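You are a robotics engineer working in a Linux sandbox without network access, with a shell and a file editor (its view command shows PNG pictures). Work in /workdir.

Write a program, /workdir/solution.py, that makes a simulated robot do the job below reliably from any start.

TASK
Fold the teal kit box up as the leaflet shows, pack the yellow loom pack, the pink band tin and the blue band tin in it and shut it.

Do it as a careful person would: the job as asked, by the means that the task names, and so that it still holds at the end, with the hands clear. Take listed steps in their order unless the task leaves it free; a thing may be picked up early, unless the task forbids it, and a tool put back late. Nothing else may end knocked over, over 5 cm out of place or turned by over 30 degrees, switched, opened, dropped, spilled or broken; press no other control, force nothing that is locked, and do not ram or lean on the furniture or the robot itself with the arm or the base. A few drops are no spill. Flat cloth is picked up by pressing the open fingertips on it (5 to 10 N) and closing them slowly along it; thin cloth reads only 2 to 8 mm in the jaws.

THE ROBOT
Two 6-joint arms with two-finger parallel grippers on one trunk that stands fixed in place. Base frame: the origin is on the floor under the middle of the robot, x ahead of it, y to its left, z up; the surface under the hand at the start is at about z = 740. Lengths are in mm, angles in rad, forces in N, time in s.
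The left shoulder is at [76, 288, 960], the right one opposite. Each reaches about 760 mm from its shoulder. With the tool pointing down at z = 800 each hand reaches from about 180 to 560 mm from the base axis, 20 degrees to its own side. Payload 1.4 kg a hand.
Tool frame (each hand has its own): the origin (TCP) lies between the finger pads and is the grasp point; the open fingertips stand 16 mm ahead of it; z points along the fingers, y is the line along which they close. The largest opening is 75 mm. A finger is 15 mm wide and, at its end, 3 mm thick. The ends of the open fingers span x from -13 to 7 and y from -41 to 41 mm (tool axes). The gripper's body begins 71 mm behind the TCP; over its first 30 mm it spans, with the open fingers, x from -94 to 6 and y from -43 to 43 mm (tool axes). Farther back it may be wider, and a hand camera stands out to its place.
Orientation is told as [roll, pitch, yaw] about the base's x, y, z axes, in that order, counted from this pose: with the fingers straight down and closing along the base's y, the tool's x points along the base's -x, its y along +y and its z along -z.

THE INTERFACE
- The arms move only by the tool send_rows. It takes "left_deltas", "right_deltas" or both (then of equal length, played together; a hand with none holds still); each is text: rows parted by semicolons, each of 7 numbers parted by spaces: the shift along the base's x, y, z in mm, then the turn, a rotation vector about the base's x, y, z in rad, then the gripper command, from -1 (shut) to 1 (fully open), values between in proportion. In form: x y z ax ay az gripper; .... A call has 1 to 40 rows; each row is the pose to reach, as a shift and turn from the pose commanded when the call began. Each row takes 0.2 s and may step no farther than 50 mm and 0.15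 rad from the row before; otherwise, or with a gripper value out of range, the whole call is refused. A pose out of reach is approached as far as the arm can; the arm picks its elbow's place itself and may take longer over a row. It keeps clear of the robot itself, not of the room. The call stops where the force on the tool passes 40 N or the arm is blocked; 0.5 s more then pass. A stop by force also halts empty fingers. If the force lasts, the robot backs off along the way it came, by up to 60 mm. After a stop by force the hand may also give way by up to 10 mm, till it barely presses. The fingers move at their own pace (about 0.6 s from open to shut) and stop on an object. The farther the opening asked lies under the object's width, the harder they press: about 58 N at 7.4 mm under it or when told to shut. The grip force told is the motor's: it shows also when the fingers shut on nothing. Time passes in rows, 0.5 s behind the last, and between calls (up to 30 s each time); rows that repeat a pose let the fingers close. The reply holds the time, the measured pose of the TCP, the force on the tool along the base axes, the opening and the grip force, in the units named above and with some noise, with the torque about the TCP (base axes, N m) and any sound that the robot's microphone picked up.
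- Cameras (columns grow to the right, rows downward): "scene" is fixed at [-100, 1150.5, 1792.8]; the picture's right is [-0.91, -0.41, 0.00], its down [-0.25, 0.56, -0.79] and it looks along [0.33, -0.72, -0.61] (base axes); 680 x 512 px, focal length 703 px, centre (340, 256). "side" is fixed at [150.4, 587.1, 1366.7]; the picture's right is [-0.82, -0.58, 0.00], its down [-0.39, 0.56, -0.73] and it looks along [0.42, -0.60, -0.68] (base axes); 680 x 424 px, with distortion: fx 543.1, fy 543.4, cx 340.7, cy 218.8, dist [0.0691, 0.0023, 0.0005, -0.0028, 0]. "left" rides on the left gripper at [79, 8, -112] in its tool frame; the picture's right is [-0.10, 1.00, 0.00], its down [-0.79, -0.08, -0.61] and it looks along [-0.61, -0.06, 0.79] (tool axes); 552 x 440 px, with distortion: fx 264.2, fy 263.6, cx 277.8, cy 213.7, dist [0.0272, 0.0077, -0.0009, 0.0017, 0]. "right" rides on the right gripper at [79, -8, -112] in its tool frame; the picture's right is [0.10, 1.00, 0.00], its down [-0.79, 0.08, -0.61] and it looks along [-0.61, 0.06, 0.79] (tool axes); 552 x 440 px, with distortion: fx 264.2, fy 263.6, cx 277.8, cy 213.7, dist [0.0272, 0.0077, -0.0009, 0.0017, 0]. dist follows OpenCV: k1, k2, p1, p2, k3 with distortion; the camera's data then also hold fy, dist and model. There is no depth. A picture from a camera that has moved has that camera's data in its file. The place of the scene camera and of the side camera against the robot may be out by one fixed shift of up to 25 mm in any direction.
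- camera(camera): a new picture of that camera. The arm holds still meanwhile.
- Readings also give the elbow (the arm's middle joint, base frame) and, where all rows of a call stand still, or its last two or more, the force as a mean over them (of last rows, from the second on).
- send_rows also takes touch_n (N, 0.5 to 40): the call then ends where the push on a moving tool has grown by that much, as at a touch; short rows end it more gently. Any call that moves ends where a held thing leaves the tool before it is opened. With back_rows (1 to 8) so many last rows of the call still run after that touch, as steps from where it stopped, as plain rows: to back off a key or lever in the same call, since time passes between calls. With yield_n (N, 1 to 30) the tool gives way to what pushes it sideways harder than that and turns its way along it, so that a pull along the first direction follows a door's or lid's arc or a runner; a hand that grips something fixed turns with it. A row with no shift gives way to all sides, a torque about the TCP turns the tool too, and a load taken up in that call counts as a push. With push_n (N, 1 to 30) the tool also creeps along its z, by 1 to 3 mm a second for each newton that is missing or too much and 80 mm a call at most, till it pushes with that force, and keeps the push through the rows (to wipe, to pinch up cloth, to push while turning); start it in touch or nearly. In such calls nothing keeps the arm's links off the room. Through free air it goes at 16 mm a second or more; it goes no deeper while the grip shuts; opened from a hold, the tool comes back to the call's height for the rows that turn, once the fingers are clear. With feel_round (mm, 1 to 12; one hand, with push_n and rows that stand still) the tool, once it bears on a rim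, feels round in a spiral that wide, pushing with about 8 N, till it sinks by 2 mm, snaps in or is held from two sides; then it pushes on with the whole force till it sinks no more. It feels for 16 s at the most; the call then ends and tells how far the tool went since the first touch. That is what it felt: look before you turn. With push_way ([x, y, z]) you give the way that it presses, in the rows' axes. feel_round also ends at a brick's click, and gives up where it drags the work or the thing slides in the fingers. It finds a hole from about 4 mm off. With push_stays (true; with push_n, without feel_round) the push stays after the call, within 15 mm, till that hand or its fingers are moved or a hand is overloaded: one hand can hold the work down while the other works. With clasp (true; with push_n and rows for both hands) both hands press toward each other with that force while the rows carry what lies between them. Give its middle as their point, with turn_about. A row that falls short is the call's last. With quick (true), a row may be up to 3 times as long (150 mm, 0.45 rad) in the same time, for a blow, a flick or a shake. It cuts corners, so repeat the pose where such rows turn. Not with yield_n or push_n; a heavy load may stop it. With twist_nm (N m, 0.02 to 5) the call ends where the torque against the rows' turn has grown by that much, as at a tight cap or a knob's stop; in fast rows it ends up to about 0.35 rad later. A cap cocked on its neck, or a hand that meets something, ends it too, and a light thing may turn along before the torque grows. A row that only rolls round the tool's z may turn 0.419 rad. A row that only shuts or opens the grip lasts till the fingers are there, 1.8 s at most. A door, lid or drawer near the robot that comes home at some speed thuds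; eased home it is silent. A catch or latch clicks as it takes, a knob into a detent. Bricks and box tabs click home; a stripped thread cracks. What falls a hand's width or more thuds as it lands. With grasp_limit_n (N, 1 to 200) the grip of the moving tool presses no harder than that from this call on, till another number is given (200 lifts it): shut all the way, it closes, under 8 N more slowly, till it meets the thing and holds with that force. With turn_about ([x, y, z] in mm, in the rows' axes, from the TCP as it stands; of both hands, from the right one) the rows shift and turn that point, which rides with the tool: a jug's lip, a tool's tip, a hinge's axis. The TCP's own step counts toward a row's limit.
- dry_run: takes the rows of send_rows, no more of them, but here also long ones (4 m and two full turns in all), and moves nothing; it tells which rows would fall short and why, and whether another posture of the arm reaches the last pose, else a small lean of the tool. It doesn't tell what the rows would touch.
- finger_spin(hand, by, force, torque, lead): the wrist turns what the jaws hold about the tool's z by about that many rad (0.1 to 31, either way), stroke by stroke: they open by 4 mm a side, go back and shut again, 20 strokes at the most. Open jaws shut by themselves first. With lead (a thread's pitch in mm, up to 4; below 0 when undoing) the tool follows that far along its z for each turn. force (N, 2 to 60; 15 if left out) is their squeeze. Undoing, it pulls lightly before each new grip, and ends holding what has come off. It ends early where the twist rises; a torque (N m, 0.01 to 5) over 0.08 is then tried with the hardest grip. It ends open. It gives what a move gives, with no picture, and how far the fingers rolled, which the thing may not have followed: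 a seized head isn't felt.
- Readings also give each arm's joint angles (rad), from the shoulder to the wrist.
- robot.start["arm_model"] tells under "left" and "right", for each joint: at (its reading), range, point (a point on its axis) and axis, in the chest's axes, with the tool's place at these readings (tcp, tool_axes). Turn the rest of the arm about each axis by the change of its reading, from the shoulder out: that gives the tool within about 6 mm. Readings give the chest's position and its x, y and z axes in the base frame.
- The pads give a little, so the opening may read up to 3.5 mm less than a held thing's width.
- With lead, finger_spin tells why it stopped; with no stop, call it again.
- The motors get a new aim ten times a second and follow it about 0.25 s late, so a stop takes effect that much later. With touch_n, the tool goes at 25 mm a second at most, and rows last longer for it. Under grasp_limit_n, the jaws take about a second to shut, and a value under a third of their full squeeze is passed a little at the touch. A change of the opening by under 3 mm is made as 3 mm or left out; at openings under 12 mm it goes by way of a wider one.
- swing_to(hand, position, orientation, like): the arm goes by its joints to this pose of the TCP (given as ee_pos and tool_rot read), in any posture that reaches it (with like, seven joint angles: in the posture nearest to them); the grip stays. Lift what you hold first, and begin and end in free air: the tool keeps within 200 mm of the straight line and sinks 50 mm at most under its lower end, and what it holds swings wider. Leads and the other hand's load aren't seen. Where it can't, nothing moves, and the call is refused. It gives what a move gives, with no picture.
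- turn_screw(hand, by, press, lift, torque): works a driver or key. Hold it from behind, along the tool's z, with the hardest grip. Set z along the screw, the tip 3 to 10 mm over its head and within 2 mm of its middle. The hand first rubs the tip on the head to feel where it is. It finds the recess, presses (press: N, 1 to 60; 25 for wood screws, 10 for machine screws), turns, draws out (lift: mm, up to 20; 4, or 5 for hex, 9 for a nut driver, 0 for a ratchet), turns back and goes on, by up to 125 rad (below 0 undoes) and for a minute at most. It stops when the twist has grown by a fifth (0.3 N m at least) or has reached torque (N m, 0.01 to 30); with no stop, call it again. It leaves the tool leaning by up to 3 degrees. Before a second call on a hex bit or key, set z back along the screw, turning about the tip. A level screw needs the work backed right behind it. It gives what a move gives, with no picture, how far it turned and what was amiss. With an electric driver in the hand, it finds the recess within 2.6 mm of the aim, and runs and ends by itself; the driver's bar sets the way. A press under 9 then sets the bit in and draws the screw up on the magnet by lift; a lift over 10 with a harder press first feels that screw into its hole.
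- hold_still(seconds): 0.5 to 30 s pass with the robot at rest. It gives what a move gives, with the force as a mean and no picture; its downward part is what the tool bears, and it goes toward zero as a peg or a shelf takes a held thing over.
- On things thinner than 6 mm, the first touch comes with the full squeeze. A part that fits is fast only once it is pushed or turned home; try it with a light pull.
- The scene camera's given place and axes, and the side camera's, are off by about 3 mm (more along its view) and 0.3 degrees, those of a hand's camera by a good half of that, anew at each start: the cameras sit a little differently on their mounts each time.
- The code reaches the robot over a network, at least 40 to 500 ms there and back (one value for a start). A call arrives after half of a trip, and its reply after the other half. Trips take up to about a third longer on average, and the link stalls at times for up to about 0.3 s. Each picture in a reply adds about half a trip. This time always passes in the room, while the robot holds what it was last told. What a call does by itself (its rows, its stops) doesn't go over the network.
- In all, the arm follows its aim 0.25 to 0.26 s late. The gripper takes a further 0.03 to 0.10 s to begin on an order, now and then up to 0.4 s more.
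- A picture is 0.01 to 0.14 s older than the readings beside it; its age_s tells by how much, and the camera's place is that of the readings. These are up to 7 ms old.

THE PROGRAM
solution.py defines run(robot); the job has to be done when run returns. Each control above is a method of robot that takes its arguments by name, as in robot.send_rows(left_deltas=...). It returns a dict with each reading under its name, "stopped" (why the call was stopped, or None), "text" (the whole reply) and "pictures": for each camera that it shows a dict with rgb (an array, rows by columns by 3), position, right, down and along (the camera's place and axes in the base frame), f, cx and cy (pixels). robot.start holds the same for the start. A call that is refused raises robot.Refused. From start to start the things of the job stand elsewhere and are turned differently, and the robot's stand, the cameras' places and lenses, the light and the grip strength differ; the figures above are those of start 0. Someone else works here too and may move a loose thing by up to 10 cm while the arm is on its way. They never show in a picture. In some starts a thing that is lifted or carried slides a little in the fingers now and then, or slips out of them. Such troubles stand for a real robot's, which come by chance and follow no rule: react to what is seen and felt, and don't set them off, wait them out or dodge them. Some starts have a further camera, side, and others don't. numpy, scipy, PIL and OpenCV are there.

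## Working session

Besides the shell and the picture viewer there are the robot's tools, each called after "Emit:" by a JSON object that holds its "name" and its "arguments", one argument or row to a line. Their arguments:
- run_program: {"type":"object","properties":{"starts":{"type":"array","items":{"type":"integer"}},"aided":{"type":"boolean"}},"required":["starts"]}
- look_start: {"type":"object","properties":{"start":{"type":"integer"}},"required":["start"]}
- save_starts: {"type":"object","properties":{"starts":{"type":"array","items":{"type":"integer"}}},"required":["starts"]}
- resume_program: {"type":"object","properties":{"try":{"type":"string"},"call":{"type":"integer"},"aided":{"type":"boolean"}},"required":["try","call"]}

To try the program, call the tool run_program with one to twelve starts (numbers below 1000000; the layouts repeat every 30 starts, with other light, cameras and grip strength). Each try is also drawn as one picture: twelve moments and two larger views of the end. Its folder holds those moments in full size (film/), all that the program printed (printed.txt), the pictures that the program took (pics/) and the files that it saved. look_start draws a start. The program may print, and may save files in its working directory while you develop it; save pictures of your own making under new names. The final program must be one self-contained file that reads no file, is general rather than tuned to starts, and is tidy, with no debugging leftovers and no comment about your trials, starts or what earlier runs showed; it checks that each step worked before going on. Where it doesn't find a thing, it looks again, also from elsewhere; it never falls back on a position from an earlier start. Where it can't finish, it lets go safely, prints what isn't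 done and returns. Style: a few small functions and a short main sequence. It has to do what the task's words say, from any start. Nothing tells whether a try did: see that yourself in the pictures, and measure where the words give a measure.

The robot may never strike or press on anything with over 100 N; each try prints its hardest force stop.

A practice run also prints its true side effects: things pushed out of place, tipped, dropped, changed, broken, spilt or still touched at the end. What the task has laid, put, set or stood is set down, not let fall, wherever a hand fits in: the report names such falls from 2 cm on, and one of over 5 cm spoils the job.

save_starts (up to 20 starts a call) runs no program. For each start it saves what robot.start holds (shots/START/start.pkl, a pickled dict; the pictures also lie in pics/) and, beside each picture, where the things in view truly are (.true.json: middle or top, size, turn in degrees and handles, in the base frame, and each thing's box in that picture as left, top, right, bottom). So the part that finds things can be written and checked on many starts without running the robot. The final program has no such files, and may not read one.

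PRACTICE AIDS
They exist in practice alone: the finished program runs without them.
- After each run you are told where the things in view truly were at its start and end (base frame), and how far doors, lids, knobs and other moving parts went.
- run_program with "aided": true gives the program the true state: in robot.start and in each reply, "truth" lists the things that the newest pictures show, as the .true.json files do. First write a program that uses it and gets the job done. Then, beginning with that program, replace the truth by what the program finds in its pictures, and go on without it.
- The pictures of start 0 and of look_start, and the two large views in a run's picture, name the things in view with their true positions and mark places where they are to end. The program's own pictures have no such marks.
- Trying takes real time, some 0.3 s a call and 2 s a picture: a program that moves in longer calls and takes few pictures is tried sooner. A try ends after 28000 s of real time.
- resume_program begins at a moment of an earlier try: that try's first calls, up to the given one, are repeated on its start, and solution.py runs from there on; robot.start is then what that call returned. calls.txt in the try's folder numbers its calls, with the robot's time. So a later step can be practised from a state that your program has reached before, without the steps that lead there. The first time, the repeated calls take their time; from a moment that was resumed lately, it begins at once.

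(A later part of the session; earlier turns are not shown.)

Emit:
{"name": "resume_program", "arguments": {
  "try": "073_start14",
  "call": 76,
  "aided": true
}}

```text
start 14: the program crashed; ended at 237 s after 144 calls; force stops 0; side effects: kit box right inner is still touched; picture: runs/084_start14/film.png
truly, at the start (base frame, mm): teal kit box middle [350.0, 238.0, 741.0], turned -121.0 degrees; yellow loom pack middle [446.0, -214.0, 758.0], turned -146.0 degrees; teal kit box inside top [354.0, 236.0, 742.0], turned -121.0 degrees; pink band tin middle [362.0, -90.0, 757.0], turned -146.0 degrees; blue band tin middle [404.0, -152.0, 757.0], turned -146.0 degrees; teal kit box right outer wall middle [294.0, 142.0, 741.0], turned to -0.0 degrees (shut 90.0, open 0.0); teal kit box right wall top middle [280.0, 119.0, 741.0], turned to -0.0 degrees (shut 90.0, open 0.0); teal kit box right inner wall middle [266.0, 96.0, 741.0], turned to -0.0 degrees (shut 90.0, open 0.0); teal kit box right back ear middle [361.0, 109.0, 741.0], turned to 0.0 degrees (shut 90.0, open 0.0); teal kit box right front ear middle [233.0, 185.0, 741.0], turned to -0.0 degrees (shut 90.0, open 0.0); teal kit box back wall middle [416.0, 199.0, 741.0], turned to -0.0 degrees (shut 90.0, open 0.0); teal kit box front wall middle [285.0, 276.0, 741.0], turned to 0.0 degrees (shut 90.0, open 0.0); teal kit box right lid wing middle [433.0, 78.0, 741.0], turned to 0.0 degrees (shut 90.0, open 0.0); teal kit box lid middle [480.0, 161.0, 741.0], turned to -0.0 degrees (shut 90.0, open 0.0); teal kit box left outer wall middle [407.0, 333.0, 741.0], turned to -0.0 degrees (shut 90.0, open 0.0); teal kit box left back ear middle [468.0, 291.0, 741.0], turned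 to 0.0 degrees (shut 90.0, open 0.0)
truly, at the end (base frame, mm): teal kit box middle [384.0, 191.0, 741.0], turned -80.0 degrees; yellow loom pack middle [446.0, -214.0, 758.0], turned -146.0 degrees; teal kit box inside top [388.0, 192.0, 742.0], turned -80.0 degrees; pink band tin middle [362.0, -90.0, 757.0], turned -146.0 degrees; blue band tin middle [404.0, -152.0, 757.0], turned -146.0 degrees; teal kit box right inner wall middle [412.0, 28.0, 741.0], turned to 0.4 degrees (shut 90.0, open 0.0); teal kit box left front ear middle [294.0, 277.0, 755.0], turned to 39.4 degrees (shut 90.0, open 0.0); teal kit box right wall top middle [408.0, 55.0, 741.0], turned to -0.4 degrees (shut 90.0, open 0.0); teal kit box right outer wall middle [403.0, 82.0, 741.0], turned to -0.0 degrees (shut 90.0, open 0.0); teal kit box left outer wall middle [365.0, 300.0, 741.0], turned to 0.0 degrees (shut 90.0, open 0.0); teal kit box right back ear middle [458.0, 97.0, 764.0], turned to -7.5 degrees (shut 90.0, open 0.0); teal kit box left wall top middle [361.0, 327.0, 741.0], turned to 0.1 degrees (shut 90.0, open 0.0); teal kit box right front ear middle [329.0, 74.0, 742.0], turned to 1.3 degrees (shut 90.0, open 0.0); teal kit box left inner wall middle [356.0, 353.0, 741.0], turned to -0.1 degrees (shut 90.0, open 0.0); teal kit box front wall middle [310.0, 178.0, 741.0], turned to -0.0 degrees (shut 90.0, open 0.0); teal kit box left back ear middle [422.0, 304.0, 764.0], turned to -7.5 degrees (shut 90.0, open 0.0)
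truly, parts that move: teal kit box right outer wall turns from 90 (shut) to 0 (open) degrees: -0 at the start, -0.1 to 2.8 on the way, -0 at the end; teal kit box right wall top turns from 90 (shut) to 0 (open) degrees: -0 at the start, -0.5 to 1.9 on the way, -0.4 at the end; teal kit box right inner wall turns from 90 (shut) to 0 (open) degrees: -0 at the start, -0 to 2 on the way, 0.4 at the end; teal kit box right back ear turns from 90 (shut) to 0 (open) degrees: 0 at the start, -20.5 to 0.1 on the way, -7.5 at the end; teal kit box right front ear turns from 90 (shut) to 0 (open) degrees: -0 at the start, -0 to 2.2 on the way, 1.3 at the end; teal kit box back wall turns from 90 (shut) to 0 (open) degrees: -0 at the start, -0 to 150.8 on the way, 150.8 at the end; teal kit box front wall turns from 90 (shut) to 0 (open) degrees: 0 at the start, 0 to 1.1 on the way, -0 at the end; teal kit box right lid wing turns from 90 (shut) to 0 (open) degrees: 0 at the start, 0 to 0.1 on the way, 0.1 at the end
[87] box [-1.  1.  0.] 0 tilt 0 
[121] start_back_wall:59 l aim [ 68.4 172.9  71.4] at [ 67.2 171.2  69.9] F [-0.1  1.4 -0.5] w 0.9
[122] box [15. 57.  1.] 2 tilt 1 bw=9 l=44 llw=84
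[128] start_back_wall:63 l aim [ 77.2  70.7 108.2] at [ 78.   72.  108.1] F [ 0.  -4.8  1.8] w 0.9
[129] box [ 3. -2.  0.] 2 tilt 0 bw=78 l=-22 llw=83
[131] start_back_wall:64 l aim [ 77.2 119.4  83.8] at [ 80.2 117.4  81.8] F [-0.4 -0.   0.2] w 1.2
[132] box [ 3. -2.  0.] 2 tilt 0 bw=36 l=5 llw=84
[142] fold_back_wall:77 l aim [150. 112.  14.] at [149.7 113.1  15. ] F [ 0.  -0.2 -0.2] w 0.0
[143] box [ 2. -2.  0.] 2 tilt 0 llw=45
[145] fold_back_wall:78 l aim [64. 46. 62.] at [62.9 46.6 61.8] F [ 0.6 -1.6  0.4] w 0.0
[146] box [ 2. -2.  8.] 2 tilt 4 bw=97 llw=45
[148] fold_back_wall:79 l aim [64. 26. 36.] at [61.4 17.  34.9] F [ 0.8 -1.5 -0.3] w 0.0
[149] box [ 2. -2.  0.] 2 tilt 0 bw=138 llw=45
[151] fold_back_wall:80 l aim [64. 12. 13.] at [64.4 24.1 15.5] F [  0.2  -2.2 -15.6] w 0.0
[152] box [ 2. -2.  0.] 2 tilt 0 bw=150 lbe=-20 llw=45 rbe=-20
[154] fold_back_wall:81 l aim [160.  85.  45.] at [158.9  83.7  44.1] F [ 0.3 -0.2  0.6] w 0.0
[155] box [ 2. -2.  0.] 2 tilt 0 lbe=-8 llw=45 rbe=-8
locate 280 {}
[158] box [ 1. -4.  0.] 0 tilt 0 lbe=-8 llw=45 rbe=-8
Traceback (most recent call last):
  File "solution.py", line 14, in run
    raise_front_wall(g);see(g,'scene')
    ~~~~~~~~~~~~~~~~^^^
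  File "/workdir/src/e_walls.py", line 95, in raise_front_wall
    flip(rig, 83.3, -70, 46.5)
    ~~~~^^^^^^^^^^^^^^^^^^^^^^
  File "/workdir/src/e_walls.py", line 33, in flip
    raise Trouble("a flap did not come off the table")
lib.Trouble: a flap did not come off the table
```

```bash
cd /workdir; ls; ls src dev; wc -l src/*.py; cat src/a_core.py
```

```text
dev
pics
runs
shots
solution.py
src
start0
dev:
__pycache__
avg.npy
body.py
boxm.py
cal.py
cal_fit.pkl
calfit.py
calmod.py
calobs.pkl
e_walls_old.txt
ed.py
fake.py
fk.py
flat.py
fliptest.py
h.py
half.npy
kin.py
lib.py
maps.py
outline.py
reach.py
refine.py
rig0.py
rig1.py
show.py
steps.py
steps_old.py
tr.py
util.py

src:
a_core.py
b_see.py
c_survey.py
d_hands.py
e_walls.py
f_sides.py
  322 src/a_core.py
  188 src/b_see.py
   74 src/c_survey.py
   84 src/d_hands.py
  106 src/e_walls.py
   64 src/f_sides.py
  838 total
"""Folds the teal kit box, packs the loom pack and the two tins in it and shuts it.

Lengths are in mm and angles in degrees, except for joint angles and rotation vectors (rad).
The box frame lies under the middle of the box's floor: x to the right, y toward the lid, z up.
Hand poses are those of the point between the fingertips, written for the right hand in the box
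frame; for the left hand they are mirrored.
"""
import itertools

import cv2
import numpy as np
from numpy.linalg import inv, norm
from scipy.ndimage import map_coordinates
from scipy.optimize import least_squares
from scipy.spatial.transform import Rotation

LEFT, RIGHT = -1, 1
NAME = {LEFT: "left", RIGHT: "right"}
TABLE = 740.0
CARD = 1.5
FREE = (0, 0, 0)


class Trouble(Exception):
    """A step did not work."""


# ---------------------------------------------------------------- poses

def pose(turn=(0, 0, 0), at=(0, 0, 0)):
    matrix = np.eye(4)
    matrix[:3, :3] = cv2.Rodrigues(np.array(turn, float))[0]
    matrix[:3, 3] = at
    return matrix


def shift(x=0, y=0, z=0):
    return pose(at=(x, y, z))


def rx(angle):
    return pose((np.radians(angle), 0, 0))


def ry(angle):
    return pose((0, np.radians(angle), 0))


def rz(angle):
    return pose((0, 0, np.radians(angle)))


def sin(angle):
    return np.sin(np.radians(angle))


def cos(angle):
    return np.cos(np.radians(angle))


def heading(frame):
    return np.degrees(np.arctan2(frame[1, 0], frame[0, 0]))


def apply(frame, points):
    return np.asarray(points) @ frame[:3, :3].T + frame[:3, 3]


def difference(a, b):
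    """The shift and the rotation vector that lead from pose a to pose b."""
    return b[:3, 3] - a[:3, 3], Rotation.from_matrix(b[:3, :3] @ a[:3, :3].T).as_rotvec()


def blend(a, b, share):
    way, turn = difference(a, b)
    return shift(*(a[:3, 3] + way * share)) @ pose(turn * share) @ shift(*-a[:3, 3]) @ a


def steps(a, b, longest, widest):
    way, turn = difference(a, b)
    return int(max(norm(way) / longest, norm(turn) / widest)) + 1


def hand(x=0, y=0, z=0, yaw=0, out=0, front=0):
    """A hand pose. At yaw 0 the camera is in front and the fingers close along x; at 90 it is
    on the outer side. The hand's body leans outward by `out` and to the front by `front`."""
    return shift(x, y, z) @ ry(out) @ rx(front) @ rz(yaw + 90) @ ry(180)


def back(target, distance):
    """The same pose, drawn back along the fingers."""
    return target @ shift(0, 0, -distance)


def mirrored(side, target):
    return np.diag([side, 1, 1, 1.0]) @ target @ np.diag([1, side, 1, 1.0])


TIP = shift(0, 0, 16)


# ---------------------------------------------------------------- the arms

class Arm:
    """One arm's kinematics, its calibration and what it was last told."""

    JOINTS = [0, 1, 3, 4, 5, 6]
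    STIFFNESS = np.array([80, 80, 80, 10, 10, 10.0])
    FRICTION = np.array([0.18, 0.42, 0.35, 0.055, 0.048, 0.042])
    FARTHEST = 110  # with its command much farther off than this, the arm counts as blocked
    # How far joint zeros, the arm's base and its camera's mount may lie from their stated places.
    SPREAD = np.r_[np.radians([1.5, 1, 1, 4, 3, 3, 0.6, 0.9, 3]), 30, 30, 6, np.radians([0.2] * 3), [1.3] * 3]

    def __init__(self, side, start):
        self.side, self.name = side, NAME[side]
        model, chest = start["arm_model"][self.name], np.array(start["chest position"])
        self.home, self.range, points, axes = (np.array(model[key])[self.JOINTS]
                                               for key in ("at", "range", "point", "axis"))
        self.points, self.axes = points + chest, axes / norm(axes, axis=1)[:, None]
        self.tool = pose(Rotation.from_matrix(np.array(model["tool_axes"]).T).as_rotvec(), model["tcp"] + chest)
        self.error, self.sightings = np.zeros(18), []
        self.trim, self.drift = np.zeros(6), np.zeros(6)
        self.told = 75.0
        self.read(start)
        self.rest(self.reading)

    def chain(self, q):
        """The TCP's pose at joint angles q, and each joint's place and axis."""
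        frame, points, axes = np.eye(4), [], []
        for point, axis, angle in zip(self.points, self.axes, q - self.home):
            points.append(apply(frame, point))
            axes.append(frame[:3, :3] @ axis)
            joint = pose(axis * angle)
            joint[:3, 3] = point - joint[:3, :3] @ point
            frame = frame @ joint
        return frame @ self.tool, np.array(points), np.array(axes)

    def solve(self, target, q):
        """Joint angles near q for a TCP pose, and by how much they miss it."""
        for _ in range(40):
            tcp, points, axes = self.chain(q)
            way, turn = difference(tcp, target)
            miss = np.r_[way, 200 * turn]
            if norm(miss) < 0.03:
                break
            jacobian = np.hstack([np.cross(axes, tcp[:3, 3] - points), 200 * axes]).T
            change = np.linalg.solve(jacobian.T @ jacobian + 25 * np.eye(6), jacobian.T @ miss)
            q = q + change * min(1, 0.4 / np.abs(change).max())
        return q, norm(miss)

    def base(self, error=None):
        error = self.error if error is None else error
        return shift(350, 0, TABLE) @ pose(error[6:9], error[9:12]) @ shift(-350, 0, -TABLE)

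    def tcp(self, q, error=None):
        """Where the TCP truly is when the joints read q."""
        error = self.error if error is None else error
        return self.base(error) @ self.chain(q + error[:6])[0]

    def tip(self):
        return self.tcp(self.q) @ TIP

    def reach(self, tip, q, margin=0.01):
        """Joint readings near q that bring the fingertips to a pose, or None."""
        q, miss = self.solve(inv(self.base()) @ tip @ inv(TIP), q + self.error[:6])
        q = q - self.error[:6]
        inside = np.all(q > self.range[:, 0] + margin) and np.all(q < self.range[:, 1] - margin)
        return q if miss < 1 and inside else None

    def levers(self, q):
        """Joint torques per newton at the fingertips."""
        tcp, points, axes = self.chain(q)
        return np.cross(axes, (tcp @ TIP)[:3, 3] - points) / 1000

    def lag(self, q, push):
        """How far the soft joints must be told beyond q to rest there and push so hard."""
        return self.trim + (self.levers(q) @ push + self.drift * self.FRICTION) / self.STIFFNESS

    def plan(self, tip, push):
        """Works out the TCP pose to command for the next row."""
        q = self.reach(tip, self.goal)
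        if q is None:
            raise Trouble(f"the {self.name} hand cannot reach far enough")
        self.drift = np.clip(self.drift + (q - self.goal) / 0.003, -1, 1)
        self.goal, self.aim, self.push = q, tip, push
        tcp = self.chain(q)[0]
        for _ in range(3):
            self.planned = self.chain(q + self.lag(q, push))[0]
            push = push * min(1, self.FARTHEST / norm(difference(tcp, self.planned)[0] + 1e-6))

    def read(self, reply):
        turn = Rotation.from_euler("xyz", reply[self.name + "_tool_rot"]).as_rotvec()
        self.reading = pose(turn, reply[self.name + "_ee_pos"]) @ ry(180)
        self.q = self.solve(self.reading, np.array(reply[self.name + "_joint angles"])[self.JOINTS])[0]
        self.opening = reply[self.name + "_grip_width"]

    def rest(self, command):
        """Drops what was planned: the next move starts from where the hand is."""
        self.command = self.planned = command
        self.goal, self.aim, self.push, self.width = self.q, self.tip(), np.zeros(3), self.told

    def learn(self, mount, camera):
        """Refits the calibration with one more true pose of the hand's camera."""
        self.sightings.append((self.q, mount, camera))

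        def misfit(scaled):
            error, parts = scaled * self.SPREAD, [scaled]
            for q, mount, camera in self.sightings:
                to_tip = inv(mount) @ TIP
                way, turn = difference(self.camera(q, mount, error) @ to_tip, camera @ to_tip)
                parts += [way, 220 * turn]
            return np.concatenate(parts)

        fit = least_squares(misfit, self.error / self.SPREAD, loss="soft_l1", f_scale=2, max_nfev=8)
        self.error = fit.x * self.SPREAD
        self.aim = self.tcp(self.goal) @ TIP

    def camera(self, q, mount, error=None):
        error = self.error if error is None else error
        return self.tcp(q, error) @ mount @ pose(error[12:15], error[15:])


class Rig:
    """The robot, and what is known of the box: its pose and the angles of its folds."""

    def __init__(self, robot):
        self.robot = robot
        self.arms = {side: Arm(side, robot.start) for side in NAME}
        self.box, self.folds = np.eye(4), {}
        self.heard = ""

    def aim(self, side):
        return mirrored(side, inv(self.box) @ self.arms[side].aim)

    def tip(self, side):
        return mirrored(side, inv(self.box) @ self.arms[side].tip())

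    def move(self, side, *keys, step=12, wait=1, **options):
        """Leads a hand through keys: each a pose, or (pose, opening) or (pose, opening, push)."""
        self.together({side: keys}, step, wait, **options)

    def together(self, keys, step=12, wait=1, **options):
        """The same for one or both hands; they arrive at their keys at the same time."""
        arms = [self.arms[side] for side in keys]
        try:
            rows = [row for goals in zip(*keys.values()) for row in self.leg(arms, goals, step)]
            rows += rows[-1:] * wait
            for first in range(0, len(rows), 40):
                self.send(arms, rows[first:first + 40], options)
        except Trouble:
            for arm in arms:
                arm.rest(arm.command)
            raise

    def leg(self, arms, keys, step):
        """The rows up to each arm's next key: for each arm a TCP command and an opening."""
        goals, count = [], 1
        for arm, key in zip(arms, keys):
            target, width, push = (*key, None)[:3] if isinstance(key, tuple) else (key, None, None)
            target = self.box @ mirrored(arm.side, target)
            width = arm.width if width is None else min(width, 75)
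            push = arm.push if push is None else self.box[:3, :3] @ np.multiply(push, (arm.side, 1, 1))
            count = max(count, steps(arm.aim, target, step, 0.1),
                        int(max(abs(width - arm.width) / 13, norm(push - arm.push) / 2.6)) + 1)
            goals.append((target, width, push))
        for left in range(count, 0, -1):
            last = [arm.planned for arm in arms]
            for arm, (target, width, push) in zip(arms, goals):
                arm.width += (width - arm.width) / left
                arm.plan(blend(arm.aim, target, 1 / left), arm.push + (push - arm.push) / left)
            parts = max(steps(old, arm.planned, 48, 0.145) for old, arm in zip(last, arms))
            for part in range(1, parts + 1):
                yield [(blend(old, arm.planned, part / parts), arm.width) for old, arm in zip(last, arms)]

    def send(self, arms, rows, options):
        deltas = {}
        for arm, own in zip(arms, zip(*rows)):
            numbers = [np.r_[(*difference(arm.command, command), width / 37.5 - 1)] for command, width in own]
            deltas[arm.name + "_deltas"] = ";".join(" ".join(f"{v:.4f}" for v in row) for row in numbers)
        if "fall short" in self.robot.dry_run(**deltas)["text"]:
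            raise Trouble("a move would fall short")
        reply = self.robot.send_rows(**deltas, **options)
        self.heard += reply["text"]
        for arm, (command, width) in zip(arms, rows[-1]):
            arm.command, arm.told = command, width
        for arm in self.arms.values():
            arm.read(reply)
        if reply["stopped"]:
            for arm in self.arms.values():
                arm.rest(arm.reading)
            raise Trouble(f"the move was stopped: {reply['stopped']}")

    def grasp(self, side, force=200):
        """Shuts the fingers with no more than that force; returns the opening."""
        self.move(side, (self.aim(side), 0), wait=3, grasp_limit_n=force)
        for _ in range(4):
            before = self.arms[side].opening
            self.move(side, self.aim(side), wait=0)
            if before - self.arms[side].opening < 0.5:
                break
        return self.arms[side].opening

    def settle(self, side, tolerance=1.0):
        """Takes out what a free hand lies off its aim."""
        arm = self.arms[side]
        for _ in range(2):
            if norm(arm.tip()[:3, 3] - arm.aim[:3, 3]) < tolerance:
                break
            miss = arm.goal - arm.q
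            arm.trim = np.clip(arm.trim + 0.7 * miss * (miss * arm.drift > 0), -0.012, 0.012)
            arm.drift = np.where(np.abs(miss) > 0.0008, np.sign(miss), arm.drift)
            self.move(side, self.aim(side), wait=1)

    def view(self, camera):
        """A new picture of a hand's camera (given by its side) or of a fixed one (by name)."""
        name = NAME.get(camera, camera)
        view = View(self.robot.camera(camera=name)["pictures"][name])
        if camera in NAME:
            arm = self.arms[camera]
            view.mount = inv(arm.reading) @ view.pose
            view.pose = arm.camera(arm.q, view.mount)
        return view
```

```bash
cd /workdir; cat src/b_see.py src/c_survey.py
```

```text
# ---------------------------------------------------------------- the box's shape

def symmetric(half):
    return half + [(-x, y) for x, y in reversed(half)]


def blank_panels():
    """For each panel of the flat blank: its parent, a point of its crease, its way out, its rim."""
    panels = {
        "floor": (None, (0, 0), (0, 1), symmetric([(85.7, -51), (85.7, 51)])),
        "front": ("floor", (0, -51), (0, -1), symmetric([(7.5, -94), (10.5, -101.2), (83.3, -101.2), (83.3, -51)])),
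        "back": ("floor", (0, 51), (0, 1), symmetric([(83.3, 51), (83.3, 100), (77.2, 101)])),
        "lid": ("back", (0, 101), (0, 1), symmetric([(77.2, 101), (77.2, 200.6)])),
        "tuck": ("lid", (0, 200.6), (0, 1), symmetric([(72, 200.6), (72, 228), (65.6, 241.5), (52, 245.8)]))}
    ear = [(83.3, 53), (129.8, 56.7), (129.8, 83.8), (105, 98.3), (83.3, 99.6)]
    wing = [(77.2, 103.5), (86, 106), (96.4, 113), (107.5, 127), (118.5, 146), (118.5, 182), (77.2, 196.5)]
    for side in NAME:
        for name, parent, rim in (
                ("front ear", "front", [(x, -y) for x, y in ear]), ("back ear", "back", ear), ("wing", "lid", wing),
                ("outer", "floor", [(85.7, -52.6), (135.7, -52.6), (135.7, 52.6), (85.7, 52.6)]),
                ("top", ("outer", side), [(135.7, -48.8), (140.4, -48.6), (140.4, 48.6), (135.7, 48.8)]),
                ("inner", ("top", side), [(140.4, -48.6), (189, -45.7), (189, 45.7), (140.4, 48.6)])):
            rim = [(side * x, y) for x, y in rim]
            panels[name, side] = parent, rim[0], (side, 0), rim
    return panels


def rim_samples(rim, spacing=3.0):
    """Points along a rim, each with the rim's direction and its outward normal."""
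    rim = np.array(rim, float)
    sense = np.sign(cv2.contourArea(rim.astype(np.float32), True))
    for a, b in zip(rim, np.roll(rim, -1, 0)):
        along = (b - a) / norm(b - a)
        for t in np.linspace(0, 1, int(norm(b - a) / spacing) + 2)[:-1]:
            yield [*(a + t * (b - a)), 0], [*along, 0], [sense * along[1], -sense * along[0], 0]


PANELS = blank_panels()
RIMS = [np.array(list(rim_samples(panel[3]))) for panel in PANELS.values()]
OWNER = np.concatenate([np.full(len(rim), i) for i, rim in enumerate(RIMS)])
SAMPLES = np.concatenate(RIMS)


def panel_frames(folds):
    frames = {None: shift(z=CARD / 2)}
    for name, (parent, crease, way, _) in PANELS.items():
        turn = np.radians(folds.get(name, 0)) * np.array([way[1], -way[0], 0])
        frames[name] = frames[parent] @ shift(*crease) @ pose(turn) @ shift(*np.negative(crease))
    return np.array([frames[name] for name in PANELS])


def placed(frames, owner, points):
    return np.einsum("nij,nj->ni", frames[owner, :3, :3], points) + frames[owner, :3, 3]


# ---------------------------------------------------------------- seeing the box

class View:
    """A picture with its camera. `card` is 1 on teal, -1 on the light table and 0 where unsure."""

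    def __init__(self, picture):
        self.rgb = picture["rgb"].astype(np.float32)
        axes = np.array([picture["right"], picture["down"], picture["along"]]).T
        self.pose = pose(Rotation.from_matrix(axes).as_rotvec(), picture["position"])
        self.focal = np.array([picture["f"], picture.get("fy", picture["f"])])
        self.centre = np.array([picture["cx"], picture["cy"]])
        self.lens = picture.get("dist", np.zeros(5))
        smooth = cv2.GaussianBlur(self.rgb, (0, 0), 0.8) + 6
        cyan = smooth[..., 1:].mean(2)
        self.teal = (cyan - smooth[..., 0]) / (cyan + smooth[..., 0])
        light = np.clip((smooth[..., 0] - 70) / 25, 0, 1)
        self.card = np.clip((self.teal - 0.15) / 0.08, -light, 1)

    def project(self, points, camera=None):
        local = apply(inv(self.pose if camera is None else camera), points)
        depth = np.maximum(local[..., 2], 1)
        x, y = np.clip(local[..., 0] / depth, -3, 3), np.clip(local[..., 1] / depth, -3, 3)
        k1, k2, p1, p2, k3 = self.lens
        r = x * x + y * y
        gain = 1 + r * (k1 + r * (k2 + r * k3))
        return np.stack([x * gain + 2 * p1 * x * y + p2 * (r + 2 * x * x),
                         y * gain + 2 * p2 * x * y + p1 * (r + 2 * y * y)], -1) * self.focal + self.centre


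def pick(image, pixels, outside=0.0):
    return map_coordinates(image, [pixels[..., 1], pixels[..., 0]], order=1, cval=outside)


def beyond(name, folds):
    """Whether a panel moves with one of these folds."""
    return name is not None and (name in folds or beyond(PANELS[name][0], folds))


def outline(view, box, folds, without=()):
    """The box's silhouette: for each point its panel, its place on that, its pixel and normal."""
    shown = np.array([not beyond(name, without) for name in PANELS])
    frames = box @ panel_frames(folds)
    point, along, outward = SAMPLES[:, 0], SAMPLES[:, 1], SAMPLES[:, 2]
    at, ahead, outside, above = (view.project(placed(frames, OWNER, point + d)) for d in (0, along, outward, (0, 0, 1)))
    normal = (ahead - at)[:, ::-1] * (1, -1)
    normal /= norm(normal, axis=1)[:, None] + 1e-9
    normal *= np.sign(((outside - at) * normal).sum(1))[:, None]
    face = np.sign(((above - at) * normal).sum(1))[:, None] * CARD / 2
    mask = np.zeros(view.card.shape, np.uint8)
    for index in np.flatnonzero(shown):
        cv2.fillPoly(mask, [np.int32(at[OWNER == index] * 8)], 1, shift=3)
    at = at + face * (above - at)
    keep = np.all([pick(mask, at + d * normal, 1) == 0 for d in (2.5, 5)], 0) & shown[OWNER]
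    return OWNER[keep], (point + face * (0, 0, 1))[keep], at[keep], normal[keep]


def agreement(view, box, folds):
    """How many points of the silhouette have card inside and table outside, less those reversed."""
    _, _, at, normal = outline(view, box, folds)
    return (pick(view.card, at - 3 * normal) - pick(view.card, at + 3 * normal)).sum() / 2


def search(view, box, folds, reach, turn, without=()):
    """The best pose of the box on the table within so many mm and degrees of the given one."""
    while reach > 3:
        owner, points, at, normal = outline(view, box, folds, without)
        if len(owner) < 20:
            break
        some = np.linspace(0, len(owner) - 1, 150).astype(int)
        points = placed(panel_frames(folds), owner[some], points[some])
        count = 21 if reach > 40 else 9
        gap = 2 * reach / (count - 1) * view.focal[0] / norm(view.pose[:3, 3] - box[:3, 3])
        card = cv2.GaussianBlur(view.card, (0, 0), max(gap / 2.5, 1))
        steps = np.linspace(-reach, reach, count)
        ways = np.array([(x, y, 0) for x in steps for y in steps])
        best = []
        for angle in np.linspace(-turn, turn, count):
            pixels = view.project(apply(box @ rz(angle), points) + ways[:, None])
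            across = normal[some] * max(gap * 0.6, 2.5)
            score = (pick(card, pixels - across) - pick(card, pixels + across)).sum(1)
            best.append((score.max(), angle, ways[score.argmax()]))
        _, angle, way = max(best, key=lambda each: each[0])
        box = shift(*way) @ box @ rz(angle)
        reach, turn = reach * 2.5 / (count - 1), turn * 3 / (count - 1)
    return box


def edges(view, at, normal, span):
    """Where the picture changes from card to table within `span` pixels of each point."""
    steps = np.arange(-span - 3, span + 3.1, 0.5)
    line = at[:, None] + steps[:, None] * normal[:, None]
    teal, red = pick(view.teal, line, np.nan), pick(view.rgb[..., 0], line, np.nan)
    valid = (teal[:, :-12] - teal[:, 12:] > 0.15) & (red[:, 12:] > red[:, :-12] * 1.6 + 10) & (red[:, 12:] > 70)
    strength = np.nan_to_num(valid * (red[:, 7:-5] - red[:, 5:-7]))
    best = strength.argmax(1)
    ramp = np.take_along_axis(red, best[:, None] + np.arange(13), 1)
    low, high = ramp[:, :2].mean(1)[:, None], ramp[:, -2:].mean(1)[:, None]
    offset = steps[best] + 6.05 - 0.5 * np.clip((ramp - low) / (high - low + 1e-6), 0, 1).sum(1)
    return at + np.nan_to_num(offset)[:, None] * normal, (strength.max(1) > 8) & np.isfinite(offset)


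def refine(view, box, folds, loose=(), camera_spread=(0.004, 1.2), box_spread=20.0):
    """Fits the camera's pose, the box's pose and the loose folds to the edges in the picture.
    Returns them with the number of edge points that agree."""
    spread = np.r_[np.repeat(camera_spread, 3), box_spread, box_spread, box_spread / 2, [15] * len(loose)]
    start, scaled, agreeing = view.pose, np.zeros(len(spread)), 0

    def state(scaled):
        x = scaled * spread
        angles = {**folds, **{name: folds.get(name, 0) + d for name, d in zip(loose, x[9:])}}
        return start @ pose(x[:3], x[3:6]), box @ shift(x[6], x[7]) @ rz(x[8]), angles

    for span in (12, 7, 4, 2):
        view.pose, *shape = state(scaled)
        owner, points, at, normal = outline(view, *shape)
        target, found = edges(view, at, normal, span)
        if found.sum() < 25:
            agreeing = 0
            break
        owner, points, target, normal = owner[found], points[found], target[found], normal[found]

        def misfit(scaled):
            camera, place, angles = state(scaled)
            pixels = view.project(placed(place @ panel_frames(angles), owner, points), camera)
            off, soft = ((pixels - target) * normal).sum(1), max(span / 5, 0.5)
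            return np.r_[np.sign(off) * np.sqrt(np.log1p((off / soft) ** 2)) * 0.4, scaled]

        fit = least_squares(misfit, scaled, method="lm", max_nfev=12 * len(scaled))
        scaled, agreeing = fit.x, int((np.abs(fit.fun[:len(owner)]) < 0.55).sum())
    view.pose = start
    return (*state(scaled), agreeing)


# ---------------------------------------------------------------- finding the blank

def spot(x, y, turn=0):
    """A box frame at a place on the table, turned by so much from facing the robot."""
    return shift(x, y, TABLE) @ rz(turn - 90)


def seen_from(rig, side, frame):
    """Turns hand poses in another box frame into poses in the present one."""
    flip = np.diag([side, 1, 1, 1.0])
    return flip @ inv(rig.box) @ frame @ flip


def stand_aside(rig, *sides):
    keys = {}
    for side in sides:
        frame = spot(330, np.clip(rig.box[1, 3], 0, 200))
        keys[side] = [(seen_from(rig, side, frame) @ hand(260, -20, 170, 30, 5, 15), None, FREE)]
    rig.together(keys, step=40, wait=0)


def find_blank(rig):
    """The blank's rough pose, from the pictures at the start or else from new ones."""
    views = [View(picture) for picture in rig.robot.start["pictures"].values()]
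    rig.box = spot(360, 130)
    for again in (False, True):
        if again:
            stand_aside(rig, LEFT, RIGHT)
            views = [rig.view(name) for name in rig.robot.start["pictures"]]
        found = [(search(view, rig.box, {}, 240, 60), view) for view in views]
        box, view = max(found, key=lambda each: agreement(each[1], each[0], {}))
        if agreement(view, box, {}) > 220:
            rig.box = box
            return
    raise Trouble("the flat box was not found")


def calibrate(rig, side):
    """Looks at the blank from several postures to learn where the hand truly is."""
    arm = rig.arms[side]
    frame = spot(np.clip(rig.box[0, 3] + 40, 365, 390), np.clip(rig.box[1, 3], 40, 160 if side == LEFT else 110))
    for x, y, z, *turns in ((30, -30, 120, 0, 0, 15), (90, -20, 85, -10, 40, 5), (30, 0, 70, 10, 0, 28),
                            (60, -20, 110, 45, -5, 15), (110, 10, 80, 50, 25, 22), (130, 30, 110, 90, 10, 10),
                            (100, 0, 70, 90, 38, 10), (70, 20, 70, 70, 15, -8)):
        rig.move(side, (seen_from(rig, side, frame) @ hand(x, y, z, *turns), 30), step=35, wait=2)
        view = rig.view(side)
        view.pose = rig.box @ inv(search(view, rig.box, {}, 40 if arm.sightings else 90, 10)) @ view.pose
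        camera, _, _, agreeing = refine(view, rig.box, {}, camera_spread=(0.05, 15), box_spread=0.01)
        if agreeing > 110:
            arm.learn(view.mount, camera)
    stand_aside(rig, side)
    if len(arm.sightings) < 5:
        raise Trouble(f"the {arm.name} hand's camera does not show the box well enough")


def survey(rig):
    find_blank(rig)
    stand_aside(rig, LEFT, RIGHT)
    for side in NAME:
        calibrate(rig, side)


def look(rig, side, *loose):
    """Finds the box anew with a hand's camera, and measures the loose folds."""
    frame = spot(np.clip(rig.box[0, 3] + 20, 340, 390), rig.box[1, 3])
    rig.move(side, (seen_from(rig, side, frame) @ hand(190, -20, 130, 60, 15, 10), 75, FREE), step=35, wait=2)
    view = rig.view(side)
    box = search(view, rig.box, rig.folds, 110, 25, without=loose)
    for name in loose:
        rig.folds[name] = max(range(-40, 140, 2), key=lambda angle: agreement(view, box, {**rig.folds, name: angle}))
    _, rig.box, rig.folds, agreeing = refine(view, box, rig.folds, loose)
    return agreeing
```

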